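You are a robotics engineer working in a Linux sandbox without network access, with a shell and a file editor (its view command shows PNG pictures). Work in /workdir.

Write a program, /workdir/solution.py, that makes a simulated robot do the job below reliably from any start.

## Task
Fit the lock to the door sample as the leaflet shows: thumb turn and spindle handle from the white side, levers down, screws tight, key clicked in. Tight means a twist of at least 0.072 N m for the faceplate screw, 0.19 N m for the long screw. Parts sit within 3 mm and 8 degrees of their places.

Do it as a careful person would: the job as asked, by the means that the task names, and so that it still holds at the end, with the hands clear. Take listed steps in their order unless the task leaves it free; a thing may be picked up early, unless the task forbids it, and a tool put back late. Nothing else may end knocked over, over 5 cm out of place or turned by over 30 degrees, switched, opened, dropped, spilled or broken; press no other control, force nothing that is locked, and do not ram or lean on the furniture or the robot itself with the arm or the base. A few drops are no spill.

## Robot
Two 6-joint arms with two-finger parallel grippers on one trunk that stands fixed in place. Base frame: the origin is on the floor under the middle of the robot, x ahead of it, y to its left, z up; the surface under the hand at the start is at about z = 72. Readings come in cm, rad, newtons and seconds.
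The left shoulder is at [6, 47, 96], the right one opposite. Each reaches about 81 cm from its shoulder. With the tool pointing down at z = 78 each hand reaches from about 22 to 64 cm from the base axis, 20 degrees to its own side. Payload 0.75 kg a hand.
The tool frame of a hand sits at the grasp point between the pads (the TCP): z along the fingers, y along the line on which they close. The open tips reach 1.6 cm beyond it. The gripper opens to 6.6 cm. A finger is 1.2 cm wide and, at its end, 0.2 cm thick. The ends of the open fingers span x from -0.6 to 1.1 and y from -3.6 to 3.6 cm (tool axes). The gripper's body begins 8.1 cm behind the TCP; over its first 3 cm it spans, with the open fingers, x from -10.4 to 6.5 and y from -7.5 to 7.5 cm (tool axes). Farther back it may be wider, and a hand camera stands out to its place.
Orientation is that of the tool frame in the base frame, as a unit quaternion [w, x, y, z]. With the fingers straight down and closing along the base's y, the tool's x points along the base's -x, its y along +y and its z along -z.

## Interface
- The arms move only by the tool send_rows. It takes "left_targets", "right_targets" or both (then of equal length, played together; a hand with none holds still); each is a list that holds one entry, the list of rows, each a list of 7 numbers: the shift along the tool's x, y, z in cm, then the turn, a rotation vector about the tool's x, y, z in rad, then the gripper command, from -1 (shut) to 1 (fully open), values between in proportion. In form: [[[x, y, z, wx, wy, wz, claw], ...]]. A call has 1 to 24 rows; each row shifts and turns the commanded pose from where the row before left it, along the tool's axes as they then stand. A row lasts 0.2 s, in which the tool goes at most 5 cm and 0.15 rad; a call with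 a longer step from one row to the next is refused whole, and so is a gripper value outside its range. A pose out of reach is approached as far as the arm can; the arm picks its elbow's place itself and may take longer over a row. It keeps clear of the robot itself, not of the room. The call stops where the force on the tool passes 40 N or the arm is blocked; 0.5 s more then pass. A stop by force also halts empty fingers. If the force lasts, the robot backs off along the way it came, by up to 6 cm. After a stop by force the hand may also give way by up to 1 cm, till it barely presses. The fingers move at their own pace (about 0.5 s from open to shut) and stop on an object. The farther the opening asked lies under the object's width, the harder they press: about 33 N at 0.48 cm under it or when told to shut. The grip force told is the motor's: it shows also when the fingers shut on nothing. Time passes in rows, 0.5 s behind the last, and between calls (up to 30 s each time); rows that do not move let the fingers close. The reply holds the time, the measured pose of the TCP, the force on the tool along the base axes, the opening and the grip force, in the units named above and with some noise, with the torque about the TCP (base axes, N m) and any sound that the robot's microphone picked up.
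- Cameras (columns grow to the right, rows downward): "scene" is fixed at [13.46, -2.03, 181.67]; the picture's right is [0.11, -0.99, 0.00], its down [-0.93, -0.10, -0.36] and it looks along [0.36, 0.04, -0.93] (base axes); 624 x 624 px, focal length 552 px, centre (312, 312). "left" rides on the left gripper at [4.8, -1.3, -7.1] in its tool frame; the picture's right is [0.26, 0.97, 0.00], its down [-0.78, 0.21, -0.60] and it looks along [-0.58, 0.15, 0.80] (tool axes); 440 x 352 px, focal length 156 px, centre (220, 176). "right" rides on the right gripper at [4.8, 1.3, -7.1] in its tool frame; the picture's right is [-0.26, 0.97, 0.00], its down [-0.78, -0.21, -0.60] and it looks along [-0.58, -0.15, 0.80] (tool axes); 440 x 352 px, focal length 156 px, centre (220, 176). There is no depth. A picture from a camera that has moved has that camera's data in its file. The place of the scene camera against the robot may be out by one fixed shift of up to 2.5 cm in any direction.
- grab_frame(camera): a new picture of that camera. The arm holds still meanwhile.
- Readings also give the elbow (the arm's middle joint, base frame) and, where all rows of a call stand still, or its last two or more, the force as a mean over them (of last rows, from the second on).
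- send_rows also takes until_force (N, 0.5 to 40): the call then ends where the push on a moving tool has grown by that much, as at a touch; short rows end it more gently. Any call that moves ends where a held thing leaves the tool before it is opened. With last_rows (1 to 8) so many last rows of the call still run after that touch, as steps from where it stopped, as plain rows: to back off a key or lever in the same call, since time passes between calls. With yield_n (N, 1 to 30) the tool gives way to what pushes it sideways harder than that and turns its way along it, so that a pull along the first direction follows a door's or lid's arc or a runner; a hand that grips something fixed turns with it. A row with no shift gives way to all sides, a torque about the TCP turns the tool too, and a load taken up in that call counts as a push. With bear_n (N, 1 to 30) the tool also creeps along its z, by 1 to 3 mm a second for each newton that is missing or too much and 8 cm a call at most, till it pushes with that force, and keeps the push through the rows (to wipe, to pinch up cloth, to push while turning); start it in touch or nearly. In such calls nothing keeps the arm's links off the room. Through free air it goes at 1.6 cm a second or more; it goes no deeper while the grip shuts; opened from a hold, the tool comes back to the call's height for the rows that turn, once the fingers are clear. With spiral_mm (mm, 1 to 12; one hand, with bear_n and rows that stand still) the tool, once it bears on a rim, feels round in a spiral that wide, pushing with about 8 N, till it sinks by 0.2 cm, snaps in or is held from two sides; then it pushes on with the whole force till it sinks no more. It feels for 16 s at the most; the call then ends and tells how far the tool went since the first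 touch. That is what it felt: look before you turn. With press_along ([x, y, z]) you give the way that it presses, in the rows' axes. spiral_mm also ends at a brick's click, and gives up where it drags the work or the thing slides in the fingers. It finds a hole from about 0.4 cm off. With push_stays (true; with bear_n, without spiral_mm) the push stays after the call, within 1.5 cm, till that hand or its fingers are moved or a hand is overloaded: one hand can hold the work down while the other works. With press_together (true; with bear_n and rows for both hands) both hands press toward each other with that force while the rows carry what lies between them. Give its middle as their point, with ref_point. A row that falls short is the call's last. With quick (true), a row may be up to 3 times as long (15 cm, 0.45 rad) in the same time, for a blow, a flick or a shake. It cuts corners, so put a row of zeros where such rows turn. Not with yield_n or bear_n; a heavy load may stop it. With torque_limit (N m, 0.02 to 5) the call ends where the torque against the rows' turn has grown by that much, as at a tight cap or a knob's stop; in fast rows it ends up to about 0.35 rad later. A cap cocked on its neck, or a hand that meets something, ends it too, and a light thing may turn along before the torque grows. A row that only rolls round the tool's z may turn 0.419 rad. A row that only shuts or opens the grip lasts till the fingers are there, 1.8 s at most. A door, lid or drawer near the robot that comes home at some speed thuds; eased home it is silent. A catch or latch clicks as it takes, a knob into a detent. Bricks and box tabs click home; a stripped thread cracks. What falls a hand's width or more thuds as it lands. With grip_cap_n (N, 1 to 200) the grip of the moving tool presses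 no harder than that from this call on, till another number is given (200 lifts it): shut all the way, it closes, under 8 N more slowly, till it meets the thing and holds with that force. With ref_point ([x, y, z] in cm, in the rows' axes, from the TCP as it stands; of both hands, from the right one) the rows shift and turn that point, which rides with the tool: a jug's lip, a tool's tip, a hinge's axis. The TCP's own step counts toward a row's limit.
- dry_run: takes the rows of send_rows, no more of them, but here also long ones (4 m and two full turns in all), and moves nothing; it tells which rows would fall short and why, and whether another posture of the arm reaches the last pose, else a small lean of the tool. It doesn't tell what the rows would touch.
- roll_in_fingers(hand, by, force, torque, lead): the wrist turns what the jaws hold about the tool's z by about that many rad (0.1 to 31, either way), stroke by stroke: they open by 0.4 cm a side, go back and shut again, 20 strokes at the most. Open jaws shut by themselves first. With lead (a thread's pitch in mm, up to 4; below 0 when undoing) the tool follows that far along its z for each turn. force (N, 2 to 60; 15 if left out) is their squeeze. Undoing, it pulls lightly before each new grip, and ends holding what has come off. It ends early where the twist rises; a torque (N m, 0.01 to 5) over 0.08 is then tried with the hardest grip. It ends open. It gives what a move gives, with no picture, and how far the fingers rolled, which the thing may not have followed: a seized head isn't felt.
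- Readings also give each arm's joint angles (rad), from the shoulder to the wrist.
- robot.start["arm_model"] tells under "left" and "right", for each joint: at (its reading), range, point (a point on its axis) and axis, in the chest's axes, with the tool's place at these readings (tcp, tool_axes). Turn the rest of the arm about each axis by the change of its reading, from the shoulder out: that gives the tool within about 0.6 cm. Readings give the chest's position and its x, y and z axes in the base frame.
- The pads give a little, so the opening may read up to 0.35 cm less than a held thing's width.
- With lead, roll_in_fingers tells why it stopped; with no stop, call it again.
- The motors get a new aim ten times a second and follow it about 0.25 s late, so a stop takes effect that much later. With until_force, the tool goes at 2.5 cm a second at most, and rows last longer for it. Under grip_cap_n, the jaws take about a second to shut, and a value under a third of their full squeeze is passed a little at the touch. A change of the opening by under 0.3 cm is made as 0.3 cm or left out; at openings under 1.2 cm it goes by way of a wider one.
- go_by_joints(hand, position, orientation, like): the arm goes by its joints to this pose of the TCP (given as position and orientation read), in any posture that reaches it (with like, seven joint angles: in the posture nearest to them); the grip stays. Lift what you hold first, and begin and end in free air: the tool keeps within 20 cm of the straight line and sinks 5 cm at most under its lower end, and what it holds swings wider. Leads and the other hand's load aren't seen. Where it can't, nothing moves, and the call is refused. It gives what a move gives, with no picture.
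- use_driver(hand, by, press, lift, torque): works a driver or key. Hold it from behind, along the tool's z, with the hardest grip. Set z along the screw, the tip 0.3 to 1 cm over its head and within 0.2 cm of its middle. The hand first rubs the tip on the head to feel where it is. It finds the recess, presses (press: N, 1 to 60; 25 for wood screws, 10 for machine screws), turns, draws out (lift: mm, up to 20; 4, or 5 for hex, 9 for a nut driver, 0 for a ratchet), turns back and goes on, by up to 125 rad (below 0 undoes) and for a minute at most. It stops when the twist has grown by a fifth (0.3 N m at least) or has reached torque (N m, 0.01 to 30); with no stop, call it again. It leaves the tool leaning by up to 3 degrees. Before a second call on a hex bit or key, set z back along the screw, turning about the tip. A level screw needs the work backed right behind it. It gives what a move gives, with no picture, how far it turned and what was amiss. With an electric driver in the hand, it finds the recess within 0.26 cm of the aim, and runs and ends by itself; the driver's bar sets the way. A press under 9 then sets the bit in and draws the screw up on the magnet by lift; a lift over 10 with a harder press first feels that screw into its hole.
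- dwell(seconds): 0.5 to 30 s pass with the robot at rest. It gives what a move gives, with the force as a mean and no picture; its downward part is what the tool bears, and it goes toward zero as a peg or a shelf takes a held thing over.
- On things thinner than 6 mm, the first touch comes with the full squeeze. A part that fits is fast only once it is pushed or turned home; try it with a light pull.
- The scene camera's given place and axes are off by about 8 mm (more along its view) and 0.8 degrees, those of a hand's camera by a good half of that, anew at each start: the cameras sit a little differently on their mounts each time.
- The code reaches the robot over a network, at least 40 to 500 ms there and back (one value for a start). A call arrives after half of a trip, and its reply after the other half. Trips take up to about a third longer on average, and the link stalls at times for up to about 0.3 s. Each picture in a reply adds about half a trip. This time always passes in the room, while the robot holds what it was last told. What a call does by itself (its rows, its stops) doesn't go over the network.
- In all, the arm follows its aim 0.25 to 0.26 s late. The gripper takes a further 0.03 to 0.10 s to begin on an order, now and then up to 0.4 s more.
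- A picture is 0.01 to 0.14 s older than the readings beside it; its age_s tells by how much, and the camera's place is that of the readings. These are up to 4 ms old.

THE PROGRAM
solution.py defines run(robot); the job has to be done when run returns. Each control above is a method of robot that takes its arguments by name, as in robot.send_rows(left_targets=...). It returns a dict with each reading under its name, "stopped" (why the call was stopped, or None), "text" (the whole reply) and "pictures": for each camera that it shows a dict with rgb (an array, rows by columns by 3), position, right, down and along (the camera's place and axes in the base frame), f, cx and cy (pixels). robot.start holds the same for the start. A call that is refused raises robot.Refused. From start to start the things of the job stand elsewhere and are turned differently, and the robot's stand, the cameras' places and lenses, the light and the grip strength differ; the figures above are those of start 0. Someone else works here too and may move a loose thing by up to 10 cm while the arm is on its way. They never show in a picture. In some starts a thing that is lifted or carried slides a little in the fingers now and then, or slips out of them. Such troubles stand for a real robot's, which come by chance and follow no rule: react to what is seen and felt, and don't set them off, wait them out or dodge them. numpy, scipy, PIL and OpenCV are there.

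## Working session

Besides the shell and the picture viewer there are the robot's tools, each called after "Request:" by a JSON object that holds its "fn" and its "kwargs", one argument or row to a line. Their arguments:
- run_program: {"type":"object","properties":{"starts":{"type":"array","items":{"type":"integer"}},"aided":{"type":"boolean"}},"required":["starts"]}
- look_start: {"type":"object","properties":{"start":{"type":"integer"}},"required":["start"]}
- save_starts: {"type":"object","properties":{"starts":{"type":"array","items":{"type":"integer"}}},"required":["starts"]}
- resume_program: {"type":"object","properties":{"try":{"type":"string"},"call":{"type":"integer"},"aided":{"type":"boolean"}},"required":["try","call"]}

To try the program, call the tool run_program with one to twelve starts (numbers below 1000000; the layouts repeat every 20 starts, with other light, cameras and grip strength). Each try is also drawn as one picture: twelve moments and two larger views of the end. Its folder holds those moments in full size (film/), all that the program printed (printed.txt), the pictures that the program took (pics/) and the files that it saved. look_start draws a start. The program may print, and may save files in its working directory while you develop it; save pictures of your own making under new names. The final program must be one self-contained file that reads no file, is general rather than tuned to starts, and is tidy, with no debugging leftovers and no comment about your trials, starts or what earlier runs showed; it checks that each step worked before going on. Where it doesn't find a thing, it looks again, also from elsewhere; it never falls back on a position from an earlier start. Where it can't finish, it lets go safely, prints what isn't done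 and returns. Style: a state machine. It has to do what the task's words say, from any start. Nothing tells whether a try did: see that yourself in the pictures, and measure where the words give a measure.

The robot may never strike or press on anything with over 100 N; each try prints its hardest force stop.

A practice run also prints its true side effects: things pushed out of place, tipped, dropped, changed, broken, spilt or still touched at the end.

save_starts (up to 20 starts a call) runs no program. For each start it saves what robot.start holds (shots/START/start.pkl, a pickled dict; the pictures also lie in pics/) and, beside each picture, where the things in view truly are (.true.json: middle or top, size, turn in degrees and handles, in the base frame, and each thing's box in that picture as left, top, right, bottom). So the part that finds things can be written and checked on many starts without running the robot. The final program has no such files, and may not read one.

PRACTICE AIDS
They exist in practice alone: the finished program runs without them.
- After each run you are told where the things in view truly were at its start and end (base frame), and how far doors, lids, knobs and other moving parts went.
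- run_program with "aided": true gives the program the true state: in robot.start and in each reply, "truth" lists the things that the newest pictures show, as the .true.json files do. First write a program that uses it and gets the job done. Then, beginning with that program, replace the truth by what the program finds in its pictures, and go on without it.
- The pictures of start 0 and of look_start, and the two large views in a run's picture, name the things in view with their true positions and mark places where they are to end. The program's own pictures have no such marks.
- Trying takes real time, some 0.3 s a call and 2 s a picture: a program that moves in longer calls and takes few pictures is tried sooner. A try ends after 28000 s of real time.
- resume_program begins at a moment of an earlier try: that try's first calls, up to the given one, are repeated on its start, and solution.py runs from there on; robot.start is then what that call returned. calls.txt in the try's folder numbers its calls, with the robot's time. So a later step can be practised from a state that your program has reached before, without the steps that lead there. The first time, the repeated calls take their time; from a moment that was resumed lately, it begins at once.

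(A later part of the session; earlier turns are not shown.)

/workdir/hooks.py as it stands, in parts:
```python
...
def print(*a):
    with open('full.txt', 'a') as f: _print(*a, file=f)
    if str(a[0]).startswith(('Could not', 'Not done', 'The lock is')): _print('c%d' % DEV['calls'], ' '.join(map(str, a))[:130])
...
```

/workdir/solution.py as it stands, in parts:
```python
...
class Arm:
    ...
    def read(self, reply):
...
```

```bash
cd /workdir && cat src/80_steps.py src/90_machine.py; cat hooks.py e0.py lg.sh
```

```text
# ----------------------------------------------------------------------------
# The steps of the job.
# ----------------------------------------------------------------------------

FREE_REACH, LADEN_REACH, WRIST_REACH = 74.5, 68.0, 58.5     # level distances from a shoulder
DOOR_HOLDS = 6.5                                            # a push that does not slide the door sample
PAYLOAD = 7.0
SPINDLE_SEAT = pose((SPINDLE_X, PLATE_FACE, HOLE_HEIGHT))


class Job(Inserting):
    def __init__(self, robot):
        super().__init__(robot)
        self.door_place, self.snapped = None, set()

    # Where the door sample stands

    def site_costs(self, shifts, purpose):
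        """What speaks against each shift of the door sample, above all for the part that is to go in next:
        the arms' reach, and things that stand in the way of its base or of the hanging levers."""
        door, solids = self.door.pose, self.scene.solids([self.door, *self.door.borne])

        def beyond(arm, point, reach):
            return np.maximum(arm.span(place(door, point) + shifts) - reach, 0)

        def hindrance(arm, way):
            lever = place(door, [(SPINDLE_X, -y * arm.sense, 3.4) for y in PLATE_FACE + NECK + np.arange(way + 1)])
            return (5 * np.maximum(0.8 - gaps(lever + shifts[:, None], TUBE, solids), 0)
                    + beyond(arm, (SPINDLE_X, -22.6 * arm.sense, 0), WRIST_REACH))

        laden = [beyond(arm, PILOT_X * X, LADEN_REACH) for arm in (self.left, self.right)]
        screws = beyond(self.right, PILOT_X * X, FREE_REACH) + np.min(laden, 0) + beyond(self.left, 0 * X, LADEN_REACH - 2)
        spindle, socket = hindrance(self.left, 11), hindrance(self.right, 5)
        needs = {self.lock: 4 * screws + 2 * (laden[1] > 1.5) + 4 * np.minimum(spindle + socket, 1),
                 self.spindle: 20 * spindle + 4 * np.minimum(socket, 1), self.socket: 20 * socket}
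        base = place(door, lattice((-14.5, -8.5), (14.5, 8.5), 1) + 0.4 * Z)
        rim = np.vstack([base[0], base[-1], base[:, 0], base[:, -1]])
        room = np.array([gaps(rim + share * shifts[:, None], 0, solids) for share in np.linspace(0, 1, 6)])
        length = np.linalg.norm(shifts, axis=1)
        return (needs[purpose] + 3 * (length > 0) + 0.3 * length + 0.3 * np.abs(shifts[:, 1])
                + 1000 * (room.min(0) < np.minimum(room[0] - 0.1, 1)) + 2 * np.maximum(2.5 - room[-1], 0))

    def site_door(self, purpose):
        """Slides the door sample to where there is reach and room to put a part in."""
        if self.door_place is None:
            self.door_place = self.door.pose[:3, 3]
        for _ in range(3):
            shifts = lattice((-16, -8), (16, 8), 1).reshape(-1, 3)
            away = self.door.pose[:3, 3] + shifts - self.door_place
            shifts = shifts[(np.abs(away[:, :2] - (-5.5, 0)) < (10, 8.5)).all(1) | ~shifts.any(1)]
            shift = shifts[self.site_costs(shifts, purpose).argmin()]
            if not shift.any():
                return
            self.shift_door(shift)

    def return_door(self):
        for _ in range(3):
            away = flat(self.door_place - self.door.pose[:3, 3])
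            if np.linalg.norm(away) < 3.8:
                return
            self.shift_door(away - 2 * unit(away))
        raise Trouble("the door sample is not back in its place")

    def shift_door(self, shift):
        """The arm whose soft waist has less to bear slides the door sample, and takes some of its weight meanwhile."""
        door, way, options = self.door, unit(shift), []
        for arm in self.scene.arms:
            places = [shifted(door.pose, shift + 6 * way), door.pose]
            merits, joints = rate(arm, door, door.grasps, places, without=door.borne)
            merits = np.minimum(merits, rate(arm, door, door.grasps, [door.pose])[0])
            points = place(door.pose, door.grasps["pose"][:, :3, 3])
            merits -= (0.3 * np.abs(np.cross(points - arm.shoulder[:3, 3], way)[:, 2])
                       + (0.1 + abs(way[1])) * np.abs(door.grasps["pose"][:, 0, 3]))
            options += [(merits[choice], arm, door.grasps[choice], joints[choice, -1]) for choice in best_of(merits, 1)]
        if not options:
            raise Trouble("the hands find no way to shift the door sample")
        _, arm, grasp, standoff = max(options, key=lambda option: option[0])
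        self.park(arm.other)
        self.take(arm, door, grasp, standoff)
        with door.trying(grasp):
            arm.haul(shifted(arm.tool.pose, shift), 25, force=3 * way + PAYLOAD * Z)
        arm.rest()
        self.release_door(arm)
        self.find_door()

    def release_door(self, arm):
        self.let_go(arm)
        self.note(self.door, upright(self.door.pose), 0.4, 3)
        self.park(arm)

    # The lock and its screws

    def fit_lock(self):
        arm, lock = self.left, self.lock
        course = Course(lock, self.door, [pose(DOOR_TOP * Z)], -Z, (0, 0, -7.4), 7.1, hover=3.5)
        self.door.shape = door_shape(lock_in=course.engaged)
        self.fetch(arm, course, lift=6, tilt=20)
        eyes = self.oversee(course, 17)
        self.enter(course, eyes, 0.6)
        if not self.slide(course, 0.6, longest=1.2):
            raise Trouble("the lock sticks in its mortise")
        self.door.shape = door_shape(lock_in=True)
        for radius in (0.15, 0.2, 0.25, 0.3, 0.3):
            self.bear(course, 0.3, 2)
            self.stir(course, radius, 3)
            self.let_go(arm, self.door)
            self.door.loosen(lying(self.door.pose, 0.1, 0.4))
            lock.reset(self.door, pose((DOOR_TOP + 0.15) * Z), doubt([0.1, 0.1, 0.15], [1, 0.6, 0.5]))
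            if lock in self.see([arm, *eyes], self.door, lock) and course.short + 11 * abs(lock.local[2, 0]) < 0.19:
                self.scene.tie(lock, self.door, course.place(0), doubt([0.1, 0.08, 0.02], [0.5, 0.1, 0.3]))
                return
            self.take(arm, lock, lock.taken, arm.joints)
        raise Trouble("the faceplate does not lie flush")

    def set_screw(self, screw, x):
        arm, length = self.right, screw.shape.length
        seats = spun(pose((x, 0, DOOR_TOP + PROUD + 0.2)))
        course = Course(screw, self.door, seats, -Z, -length * Z, length - PROUD - 0.2, hover=2)
        self.fetch(arm, course, lift=length - 0.5, tilt=60)
        eyes = self.oversee(course, 11)
        for _ in range(6):
            self.enter(course, eyes, 0.4)
            if arm.haul(course.tool(0), 1.5, stride=0.6) < 0.5:
                break
            self.draw_out(course)
        else:
            raise Trouble(f"the {screw.name} does not go in")
        self.let_go(arm, self.door)
        screw.reset(self.door, pose((x, 0, DOOR_TOP + PROUD)), doubt(0.03, [1, 1, 0]))
        self.confirm(screw, [arm, *eyes])

    def drive(self, screw):
        """Sets the bit on a screw and bears on it, which starts the motor, until the clutch clicks.
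        The screw is tight if it has sunk by then, or if the clutch clicks again on a second go."""
        arm, clicks = self.driver.bearer or self.right, 0
        if arm.span(screw.pose[:3, 3]) > max(LADEN_REACH, arm.other.span(screw.pose[:3, 3])) + 1.5:
            arm = arm.other
        course = Course(self.driver, screw, spun(np.eye(4)), -Z, (0, 0, 0), 0, hover=3)
        self.fetch(arm, course, lift=8, tilt=25)
        eyes = self.oversee(course, 12)
        self.glance(course, eyes)
        for _ in range(10):
            self.creep(course, eyes, 0.25)
            for depth in (0.5, 0.75, 1.0, 1.25):
                if course.short < 0.4 - depth:
                    arm.follow(arm.track([course.tool(-depth)]), pace=0.06, free=False)
            if course.astray < 0.13:
                if self.press(course, (2, 4, 7, 10, 13) + (16,) * 8) and not self.press(course, (16, 16)):
                    clicks += 1
                    if screw.local[2, 3] + course.short < DOOR_TOP + PROUD - 0.3 or clicks > 1:
                        break
                screw.loosen(doubt([0, 0, 0.25], 0))
                self.driver.loosen(0.2 * self.driver.play)
        else:
            raise Trouble(f"the {screw.name} is not tight")
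        self.draw_bit(course)
        screw.reset(self.door, pose((*screw.local[:2, 3], DOOR_TOP + 0.4)), doubt(0.03, [1, 1, 0]))

    def stow_driver(self):
        arm = self.right
        seats = [pose(0.6 * Z, turn(Z * angle * DEG)) for angle in (0, -9, 9, -18, 18)]
        course = Course(self.driver, self.block, seats, -Z, (0, 0, 0), 6.4)
        self.fetch(arm, course, lift=8, tilt=25)
        self.enter(course, [], 0.6)
        self.slide(course, 0.2, longest=1.2)
        if course.short > 1.5:
            raise Trouble("the driver sticks in its block")
        self.let_go(arm)
        self.driver.loosen(doubt(0.15, 1.5))
        if not self.see([arm], self.driver):
            self.examine(self.driver, [arm])

    # The parts that go in from the sides

    def fit_level(self, arm, course, lift, distance, back):
        """Puts a part in along a level way and presses it home, if need be while the other hand holds `back`."""
        part = course.part
        self.fetch(arm, course, lift)
        self.scene.snapped &= course.engaged
        eyes = self.oversee(course, distance)
        self.enter(course, eyes, 0.55)
        if back is self.spindle or not self.send_home(course, eyes, DOOR_HOLDS):
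            self.brace(arm.other, back, part.pose[:3, 3])
            self.send_home(course, [], 11 if back is self.door else 6)
        if back is self.spindle and self.scene.snapped:
            back.reset(self.door, SPINDLE_SEAT, doubt([0.04, 0.15, 0.04], 1.5))
        if not course.is_home(0.25):
            raise Trouble(f"the {part.name} does not go home")
        self.let_go(arm, self.door)
        if arm.other.backing is not None:
            self.withdraw(arm.other)
        self.door.loosen(lying(self.door.pose, 0.2, 0.7))
        part.reset(self.door, inverse(self.door.pose) @ course.place(0.05), doubt([0.04, 0.2, 0.04], 1.5))
        self.confirm(part, [arm, *eyes])
        if not course.is_home(0.3):
            raise Trouble(f"the {part.name} has not stayed home")

    def fit_cylinder(self):
        course = Course(self.cylinder, self.door, [pose((CYLINDER_X, -0.1, HOLE_HEIGHT))], -Y, (-0.8, -3, 0), 6.02)
        self.fit_level(self.left, course, 3, 14, self.door)

    def fit_spindle(self):
        course = Course(self.spindle, self.door, [SPINDLE_SEAT], -Y, -SPINDLE * Y, SPINDLE)
        self.fit_level(self.left, course, 6, 14, self.door)
        self.spindle.play = doubt([0.03, 0.5, 0.03], [2, 1, 2])

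    def fit_socket(self):
        seat = pose(-2 * PLATE_FACE * Y, turn(np.pi * Z))
        course = Course(self.socket, self.spindle, [seat], Y, (0, 0, 0), 1.76, snaps=True)
        self.fit_level(self.right, course, 6, 12, self.spindle)

    def fit_key(self):
        course = Course(self.key, self.cylinder, [pose(-3 * Y)], Y, 2.6 * Y, 2.6, snaps=True)
        self.fit_level(self.right, course, 3, 10, self.cylinder)

    # After trouble

    def recover(self):
        """Brings both arms to rest and clear of things, and finds out anew what they hold."""
        for arm in self.scene.arms:
            arm.rest()
            arm.links.loosen(np.eye(6) * (0.3 * DEG) ** 2)
        for arm in self.scene.arms:
            if arm.load is self.door:
                self.release_door(arm)
            elif arm.load is not None and arm.opening < 0.08:
                self.lose(arm)
        for arm in self.free_arms:
            with suppress(Trouble):
                if arm.claw == -1 or arm.clearance(arm.joints) < 1.5:
                    self.withdraw(arm)
            self.park(arm)
        for arm in self.scene.arms:
            if arm.load is not None:
                self.draw_out(self.course)
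                arm.load.mishaps += 1
                is_found = any(self.regain(arm) for _ in range(2))
                is_awkward = arm.load.mishaps > 2 and arm.load.weight < 2
                if (is_awkward or not is_found) and not self.course.engaged:
                    self.park(arm.other)
                    self.lay_down(arm)
        if self.scene.floor == BENCH:
            self.find_door()

    def lose(self, arm):
        """The load has left the fingers: it has either sunk into its hole or fallen somewhere."""
        part, course = arm.load, self.course
        part.known, arm.load = course.engaged, None
        part.hand_to(self.door if course.engaged and part is not self.driver else None)
        if course.engaged and course.way[2] < -0.5:
            part.local = shifted(part.local, -course.short * Z)

    def give_up(self):
        """Leaves nothing in the hands, and the tool and the door sample in their places if it can."""
        troubles = Trouble, self.robot.Refused, np.linalg.LinAlgError
        with suppress(*troubles):
            self.recover()
            if self.driver.bearer is not None:
                self.stow_driver()
        for arm in self.scene.arms:
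            with suppress(*troubles):
                self.unload(arm)
        with suppress(*troubles):
            if self.door_place is not None and len(self.free_arms) == 2:
                self.return_door()
        for arm in self.scene.arms:
            with suppress(*troubles):
                self.unload(arm)

    def unload(self, arm):
        if arm.load is not None and (arm.load is self.door or self.course.engaged):
            self.let_go(arm)
        elif arm.load is not None:
            self.lay_down(arm)
        self.park(arm)

    def clear_hands(self):
        for arm in self.scene.arms:
            self.park(arm)


# ----------------------------------------------------------------------------
# The state machine.
# ----------------------------------------------------------------------------

class State(Enum):
    FIND_DOOR = "find the door sample"
    FIND_THINGS = "find the parts and the driver"
    DOOR_IN_REACH = "slide the door sample within reach"
    LOCK = "put the lock into its mortise"
    SET_NEAR = "set the near faceplate screw"
    SET_FAR = "set the far faceplate screw"
    DRIVE_FAR = "tighten the far faceplate screw"
    DRIVE_NEAR = "tighten the near faceplate screw"
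    STOW = "put the driver back"
    CYLINDER = "put the cylinder in from the white side"
    SET_LONG = "set the long screw"
    DRIVE_LONG = "tighten the long screw"
    STOW_AGAIN = "put the driver back for good"
    ROOM_FOR_SPINDLE = "make room for the spindle handle"
    SPINDLE = "put the spindle handle in from the white side"
    ROOM_FOR_SOCKET = "make room for the socket handle"
    SOCKET = "snap the socket handle on"
    KEY = "click the key in"
    DOOR_BACK = "slide the door sample back"
    CLEAR = "take the hands clear"
    RECOVER = "recover from trouble"
    GIVE_UP = "let go safely"
    END = "end"


ATTEMPTS = 7


def steps(job):
    """The working states in their order, each with its action. An action raises Trouble unless it has worked."""
    near, far, long = job.screws
    return {
        State.FIND_DOOR: job.find_door,
        State.FIND_THINGS: job.find_things,
        State.DOOR_IN_REACH: lambda: job.site_door(job.lock),
        State.LOCK: job.fit_lock,
        State.SET_NEAR: lambda: job.set_screw(near, -PILOT_X),
        State.SET_FAR: lambda: job.set_screw(far, PILOT_X),
        State.DRIVE_FAR: lambda: job.drive(far),
        State.DRIVE_NEAR: lambda: job.drive(near),
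        State.STOW: job.stow_driver,
        State.CYLINDER: job.fit_cylinder,
        State.SET_LONG: lambda: job.set_screw(long, LONG_SCREW_X),
        State.DRIVE_LONG: lambda: job.drive(long),
        State.STOW_AGAIN: job.stow_driver,
        State.ROOM_FOR_SPINDLE: lambda: job.site_door(job.spindle),
        State.SPINDLE: job.fit_spindle,
        State.ROOM_FOR_SOCKET: lambda: job.site_door(job.socket),
        State.SOCKET: job.fit_socket,
        State.KEY: job.fit_key,
        State.DOOR_BACK: job.return_door,
        State.CLEAR: job.clear_hands,
    }


def run(robot):
    job = Job(robot)
    actions = {**steps(job), State.RECOVER: job.recover}
    pending, failures = list(steps(job)), 0
    state = pending[0]
    while state is not State.END:
        if state is State.GIVE_UP:
            job.give_up()
            print("Not done:", "; ".join(step.value for step in pending))
            return
        try:
            actions[state]()
        except (Trouble, robot.Refused, np.linalg.LinAlgError) as trouble:
            print(f"Could not {state.value}: {trouble}")
            failures += 1
            state = State.RECOVER if failures < ATTEMPTS else State.GIVE_UP
        else:
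            if state is not State.RECOVER:
                pending, failures = pending[1:], 0
            state = pending[0] if pending else State.END
    print("The lock is fitted.")


# ---------------- development hooks ----------------
import pickle, io, os, time, traceback, base64
np.set_printoptions(precision=2, suppress=True, linewidth=170)
DEV = dict(fits=[], calls=0, clock=0, truth={}, shots=[], log=[], pics=[], verbose=False)


_print = print
def print(*a):
    with open('full.txt', 'a') as f: _print(*a, file=f)
    if str(a[0]).startswith(('Could not', 'Not done', 'The lock is')): _print('c%d' % DEV['calls'], ' '.join(map(str, a))[:130])
def brief(*a): print(*a); _print(*a)


class Counted:
    def __init__(s, robot): s._r = robot; s.start = robot.start; s.Refused = robot.Refused
    def __getattr__(s, n):
        f = getattr(s._r, n)
        def g(**k):
            r = f(**k); DEV['calls'] += 1; DEV['clock'] = r.get('clock', DEV.get('clock'))
            for t in r.get('truth') or []: DEV['truth'][t['name']] = t
            if r.get('truth'): DEV['last'] = r['truth']
            if n != 'grab_frame':
                extra = [l for l in r['text'].split('\n') if not l.startswith(('left_', 'right_', 'clock', 'chest', 'truth', 'stops so far', 'left joints allow', 'right joints allow'))]
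                if extra: print('  [%d] %s' % (DEV['calls'], ' | '.join(extra)[:400]))
            return r
        return g


class Pk(pickle.Pickler):
    def persistent_id(s, o):
        if isinstance(o, Counted): return 'robot'
        if isinstance(o, type) and globals().get(o.__name__) is o and o.__module__ == __name__: return o.__name__
    def reducer_override(s, o):
        if type(o).__module__ == __name__ and not isinstance(o, type) and hasattr(o, '__dict__') and not callable(o):
            return object.__new__, (type(o),), o.__dict__
        return NotImplemented


def unpickle(data, robot=None):
    u = pickle.Unpickler(io.BytesIO(data)); u.persistent_load = lambda n: robot if n == 'robot' else globals()[n]
    return u.load()


def checkpoint(job, name):
    keep, job.pictures = job.pictures, []
    with open('ck_%s.pkl' % name, 'wb') as f: Pk(f).dump(dict(job=job, calls=DEV['calls'], truth=DEV['truth'], random=RANDOM.bit_generator.state))
    job.pictures = keep
    print('== %s  call %d  t=%s  cpu %.0f' % (name, DEV['calls'], DEV.get('clock'), time.process_time()))


def fmt(step): return '[%s | %s]' % (' '.join('%.2f' % v for v in step[:3]), ' '.join('%.1f' % v for v in np.degrees(step[3:])))


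def draw(picture, shape, where, solids, label):
    S = Sighting(picture, shape, where, solids); H, W = picture.free.shape; px = S.pixels
    box = (0, 0, W, H) if len(px) < 3 else (max(0, int(px[:, 0].min()) - 20), max(0, int(px[:, 1].min()) - 20), min(W, int(px[:, 0].max()) + 20), min(H, int(px[:, 1].max()) + 20))
    s = min(440 / (box[2] - box[0]), 330 / (box[3] - box[1]))
    im = cv2.resize(picture.rgb.astype(np.uint8)[box[1]:box[3], box[0]:box[2]], None, fx=s, fy=s, interpolation=cv2.INTER_CUBIC)
    if len(px) >= 3:
        o, c = S.measure(2)
        for (u, v), oo, cc in zip(px, o, c):
            cv2.circle(im, (int(((u - box[0] + .5) * s - .5) * 8), int(((v - box[1] + .5) * s - .5) * 8)), 6, (0, 255, 0) if abs(oo) < .8 and cc > .4 else (255, 0, 255), -1, cv2.LINE_AA, 3)
    cv2.putText(im, label, (3, 14), 0, .45, (0, 0, 0), 3); cv2.putText(im, label, (3, 14), 0, .45, (255, 255, 0), 1)
    return im


_fit, _sight = Scene.fit, Scene.sight
def _kept_fit(self, views, thing, *a):
    r = _fit(self, views, thing, *a); DEV['fits'].append(r); return r
def _logged_sight(self, views, thing):
    DEV['fits'] = []; guess = thing.pose; solids = [self.solids(without=[thing]) + arm.other.solids() for arm in views]; tools = [arm.tool.pose for arm in views]
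    seen = _sight(self, views, thing); F = DEV['fits']
    wide = len(F) > 1 and F[1][0].support > F[0][0].support + .07; fit, _, spread = F[int(wide)]
    step = fit.steps(guess); n = len(DEV['shots']); chi = np.sqrt(step @ np.linalg.solve(spread, step))
    if DEV.get('fitlog', False) or wide or not seen or chi > 5:
        print('  fit%d c%d %s %s %.2f/%.0f %s chi %.1f%s%s' % (n, DEV['calls'], ''.join(arm.name[0] for arm in views), thing.name, fit.support, fit.extent, fmt(step[:6]), chi, ' SHIFT(%.2f)' % F[0][0].support if wide else '', '' if seen else ' UNSEEN'))
    os.makedirs('fits', exist_ok=True)
    for i, (arm, picture) in enumerate(views.items()):
        cv2.imwrite('fits/%03d.jpg' % (n + i), draw(picture, thing.shape, fit.poses[i], solids[i], '%d %s %s %.2f' % (n + i, arm.name[0], thing.name, fit.support))[:, :, ::-1], [1, 90]); DEV['shots'].append(n + i)
        DEV['pics'].append(dict(n=n + i, group=n, f=picture.f, rgb=cv2.imencode('.png', picture.rgb.astype(np.uint8))[1] if DEV.get('keep', True) else None, free=np.packbits(picture.free), camera=picture.camera.copy(), name=thing.name, guess=guess, spread=spread, pose=fit.poses[i], support=fit.support, solids=solids[i], arm=arm.name, tool=tools[i]))
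    return seen
Scene.fit, Scene.sight = _kept_fit, _logged_sight


def snap(arm, name):
    cv2.imwrite('%s.png' % name, arm.look().rgb.astype(np.uint8)[:, :, ::-1])


def true_pose(name):
    T = DEV['truth']; t = T[name]; c = np.array(t['centre'], float); R = turn(Z * (t['yaw'] + 90) * DEG)
    if name == 'lock cylinder':
        R = turn(Z * (T['cylinder rest']['yaw'] + 90) * DEG); return pose(c + R @ [.5, -1.45, 0], R)
    if name == 'door key': return pose(c + R @ [0, .15, 0], R)
    if name == 'spindle handle': return pose(c, turn(Z * t['yaw'] * DEG) @ turn(-Y * np.pi / 2)) @ pose((0, 1, 4.95))
    if name == 'socket handle': return pose(c, turn(Z * (t['yaw'] + 180) * DEG) @ turn(Y * np.pi / 2)) @ pose((0, -2.8, 4.95))
    c[2] = {'mortise lock': 80.3, 'electric cross screwdriver': 72.6, 'screw stand': 76.5}.get(name, 72)
    return pose(c, R)


_run, _steps, _Job = run, steps, Job
def steps(job):
    def wrap(state, f):
        def g():
            if state.name == DEV.get('stop'): raise SystemExit
            if getattr(job, 'at', None) != state.name: job.at = state.name; checkpoint(job, state.name)
            f()
        return g
    S = list(_steps(job).items()); first = [s.name for s, _ in S].index(DEV.get('first', 'FIND_DOOR'))
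    return {s: wrap(s, f) for s, f in S[first:]}


def run(robot):
    global Job
    robot = Counted(robot)
    for t in robot.start.get('truth') or []: DEV['truth'][t['name']] = t
    try:
        if RESUME:
            saved = unpickle(base64.b64decode(RESUME[min(RESUME, key=lambda t: abs(t - robot.start['clock']))]), robot); job = saved['job']; DEV['calls'] = saved['calls']; DEV['truth'] = saved['truth']; reshape(job); DEV['first'] = job.at
            RANDOM.bit_generator.state = saved['random']
        else:
            job = Job(robot)
        def once(robot):
            global Job
            Job = _Job; return job
        DEV['job'] = job; develop(job); Job = once; _run(robot); checkpoint(job, 'END')
    except SystemExit: pass
    except Exception:
        Job = _Job
        if 'job' in locals(): checkpoint(job, 'fail')
        print(traceback.format_exc()); brief('CRASH', ' > '.join(f.name for f in traceback.extract_tb(__import__('sys').exc_info()[2]) if len(f.name) > 3)[-200:], traceback.format_exc().split('\n')[-2])
    finally:
        pickle.dump(DEV['pics'], open('fits.pkl', 'wb')); pickle.dump(DEV['log'], open('log.pkl', 'wb'))
        print('cpu %.0f rss %d' % (time.process_time(), __import__('resource').getrusage(0).ru_maxrss // 1000))


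_follow = Arm.follow
def _logged_follow(self, targets, *a, **k):
    before = self.joints; r = _follow(self, targets, *a, **k)
    if DEV['verbose']:
        f = lambda v: ' '.join('%5.1f' % x for x in v * 1e3)
        print('   c%d want %s | got %s | lag %s' % (DEV['calls'], f(self.target - before), f(self.joints - before), f(self.aim - self.joints)))
    return r
Arm.follow = _logged_follow

_haul = Arm.haul
def _h(self, goal, *a, **k):
    if self.load is None or self.load.name != 'door sample': return _haul(self, goal, *a, **k)
    L = []; DEV['each'] = lambda arm: L.append('%s~%.0f/F%.0f' % (np.round(difference(goal, arm.tool.pose)[:3], 1).tolist(), np.linalg.norm(arm.command[:3, 3] - arm.measured[:3, 3]), np.linalg.norm(arm.force)))
    try: return _haul(self, goal, *a, **k)
    finally: DEV['each'] = None; print(' hauling', ' '.join(L).replace(', ', ','))
Arm.haul = _h
DEV['last'] = []
def T(*words):
    return [(t['centre'], t.get('yaw'), t.get('tilt')) for t in DEV['last'] if any(w in t['name'] for w in words)]

def zoom(arm, point, name, r=40):
    p = arm.look(); u, v = p.project(np.asarray(point))[0].astype(int); u, v = np.clip(u, r, 440 - r), np.clip(v, r, 352 - r)
    im = cv2.resize(p.rgb[v - r:v + r, u - r:u + r].astype(np.uint8), (400, 400), interpolation=cv2.INTER_CUBIC)
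    cv2.imwrite('%s.png' % name, im[:, :, ::-1])

def reshape(job):
    class R: start = {**job.robot.start, 'pictures': {a.name: a.lens for a in job.scene.arms}}
    keep = dict(DEV); sight, Scene.sight = Scene.sight, lambda *a: None; new = Job(R); Scene.sight = sight
    for a, b in zip(job.scene.frames, new.scene.frames):
        if isinstance(a, Thing):
            for k in ('shape', 'grasps', 'weight', 'centre', 'stances'):
                if hasattr(b, k): setattr(a, k, getattr(b, k))
    for k, v in new.__dict__.items(): job.__dict__.setdefault(k, v)
    job.scene.__dict__.setdefault('snapped', False)
    job.door.shape = door_shape(job.lock.parent is job.door)

def logged(cls, name, after):
    f = getattr(cls, name)
    def g(self, *a, **k):
        r = f(self, *a, **k)
        try: t = after(self, r, *a)
        except Exception as e: t = ' HOOK %s %r' % (name, e)
        if t: print(t)
        return r
    setattr(cls, name, g)

def desc(tool):
    a = tool[:3, 2]; return '%.0f/%.0f%s' % (np.degrees(np.arctan2(a[1], a[0])), np.degrees(np.arcsin(-a[2])), 'u' if tool[2, 0] > 0 else 'd')

logged(Arm, 'haul', lambda s, r, *a, **k: ' haul left %.2f' % r)
logged(Handling, 'take', lambda s, r, arm, part, grasp, q: ' took %s %s w%.2f %s q%s' % (arm.name[0], part.name, arm.opening, desc(arm.tool.pose), arm.joints.round(1)))
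_follow2 = Arm.follow
def _f2(self, targets, pace=4.0, **k):
    before = DEV['course'].miss() if pace < .1 else None; r = _follow2(self, targets, pace, **k)
    if pace < .1: c = DEV['course']; print(' enter', before + [0, 0, c.entry], c.miss() + [0, 0, c.entry], desc(self.tool.pose))
    return r
Arm.follow = _f2
logged(Course, '__init__', lambda s, r, *a, **k: DEV.update(course=s))
logged(Job, 'stir', lambda s, r, c, *a: ' stirred %s -> %s' % (a[0], c.miss()))
logged(Bench, 'see', lambda s, r, arms, *t: t[-1] is s.lock and s.lock.parent is s.door and len(t) == 2 and ' lock at %s' % fmt(difference(s.lock.local, pose(DOOR_TOP * Z))))
def quiet(arm, *words):
    arm.look(); return T(*words)
_lean2 = Arm.lean
def _l2(self, goal, way, force=np.zeros(3)):
    r = _lean2(self, goal, way, force)
    if DEV.get('each'): DEV['each'](self)
    if DEV.get('course') and self.load is DEV['course'].part:
        m = DEV['course'].miss(); DEV.setdefault('trail', []).append('%.2f@%.0f(%.0f,%.0f)' % (-m[2], np.linalg.norm(force), 10 * m[0], 10 * m[1]))
    return r
Arm.lean = _l2
def trailed(name):
    f = getattr(Job, name)
    def g(self, course, *a, **k):
        DEV['trail'] = []
        try: return f(self, course, *a, **k)
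        finally: print(' ' + name, ' '.join(DEV['trail']))
    setattr(Job, name, g)
trailed('slide'); trailed('press'); trailed('draw_bit')
def _tr(self, *a):
    Exception.__init__(self, *a); print(' TROUBLE c%d' % DEV['calls'], *a, '<', ' '.join(f.name for f in traceback.extract_stack()[-2::-1] if len(f.name) > 3 and f.name[0] not in '_<')[:70])
Trouble.__init__ = _tr
logged(Job, 'oversee', lambda s, r, *a: not r and ' BLIND')
logged(Job, 'note', lambda s, r, t, w, *a: ' noted %s %s %.0f' % (t.name, w[:3, 3].round(1), np.degrees(heading(w))))
logged(Job, 'shift_door', lambda s, r, v: ' shifted %s -> %s' % (v[:2], s.door.pose[:2, 3]))
logged(Job, 'squeeze', lambda s, r, c: ' squeezed %s' % c.miss())
logged(Job, 'regain', lambda s, r, a: ' regain %s' % r)
logged(Job, 'fit_level', lambda s, r, a, c, *x, **k: ' final %s' % c.miss())
logged(Job, 'send_home', lambda s, r, c, *a: ' seat %s %s' % (c.miss(), [t[0] for t in T(c.part.name.split()[0], 'door s')]))
# lg.sh RUN [starts...] : condensed logs
r=$1; shift
for s in "$@"; do echo "--- $s"; grep -v '^  File\|^    \|^Traceback\|^\[\|^<run_path\|^$\|^cpu\|^== fail\|^== drawn\|^== surveyed\|^FAIL' runs/${r}_start$s/full.txt | cut -c1-${W:-230} | grep -v "${X:-zzz}"; done
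```

```bash
cd /workdir && cat ed.py && cat > t_u.py <<'E'
import ast,collections,re
s=open('solution.py').read(); t=ast.parse(s)
load=collections.Counter(); store=collections.Counter()
for n in ast.walk(t):
    if isinstance(n,ast.Name): (load if isinstance(n.ctx,ast.Load) else store)[n.id]+=1
    elif isinstance(n,ast.Attribute): (load if isinstance(n.ctx,ast.Load) else store)['.'+n.attr]+=1
for n in ast.walk(t):
    if isinstance(n,(ast.FunctionDef,ast.ClassDef)) and not load[n.name] and not load['.'+n.name]: print('def',n.name)
    if isinstance(n,ast.ClassDef):
        for m in n.body:
            if isinstance(m,ast.FunctionDef) and not load['.'+m.name]: print('method',n.name,m.name)
    if isinstance(n,ast.FunctionDef):
        names={x.id for x in ast.walk(n) if isinstance(x,ast.Name) and isinstance(x.ctx,ast.Load)}
        for a in n.args.args:
            if a.arg not in names: print('arg',n.name,a.arg)
        for x in ast.walk(n):
            if isinstance(x,ast.Name) and isinstance(x.ctx,ast.Store) and x.id not in names and x.id!='_': print('local',n.name,x.id)
    if isinstance(n,(ast.Import,ast.ImportFrom)):
        for a in n.names:
            if not load[a.asname or a.name]: print('import',a.name)
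for k in store:
    if not load[k] and not load['.'+k] and k!='_': print('store',k)
E
python3 t_u.py
```

```text
def sub(f,a,b,n=1):
    f=f if '.' in f else __import__('glob').glob('/workdir/src/%s*'%f)[0]
    s=open(f).read(); assert s.count(a)>=1,(f,a); open(f,'w').write(s.replace(a,b) if n==0 else s.replace(a,b,n))
def cut(f,a,b,new):
    f=f if '.' in f else __import__('glob').glob('/workdir/src/%s*'%f)[0]
    s=open(f).read(); i=s.index(a); j=len(s) if b is None else s.index(b,i+1); open(f,'w').write(s[:i]+new+s[j:])
method Picture ray
method Frame spread
def run
arg own_effect self
arg stir self
arg bear self
store .force
store .torque
```

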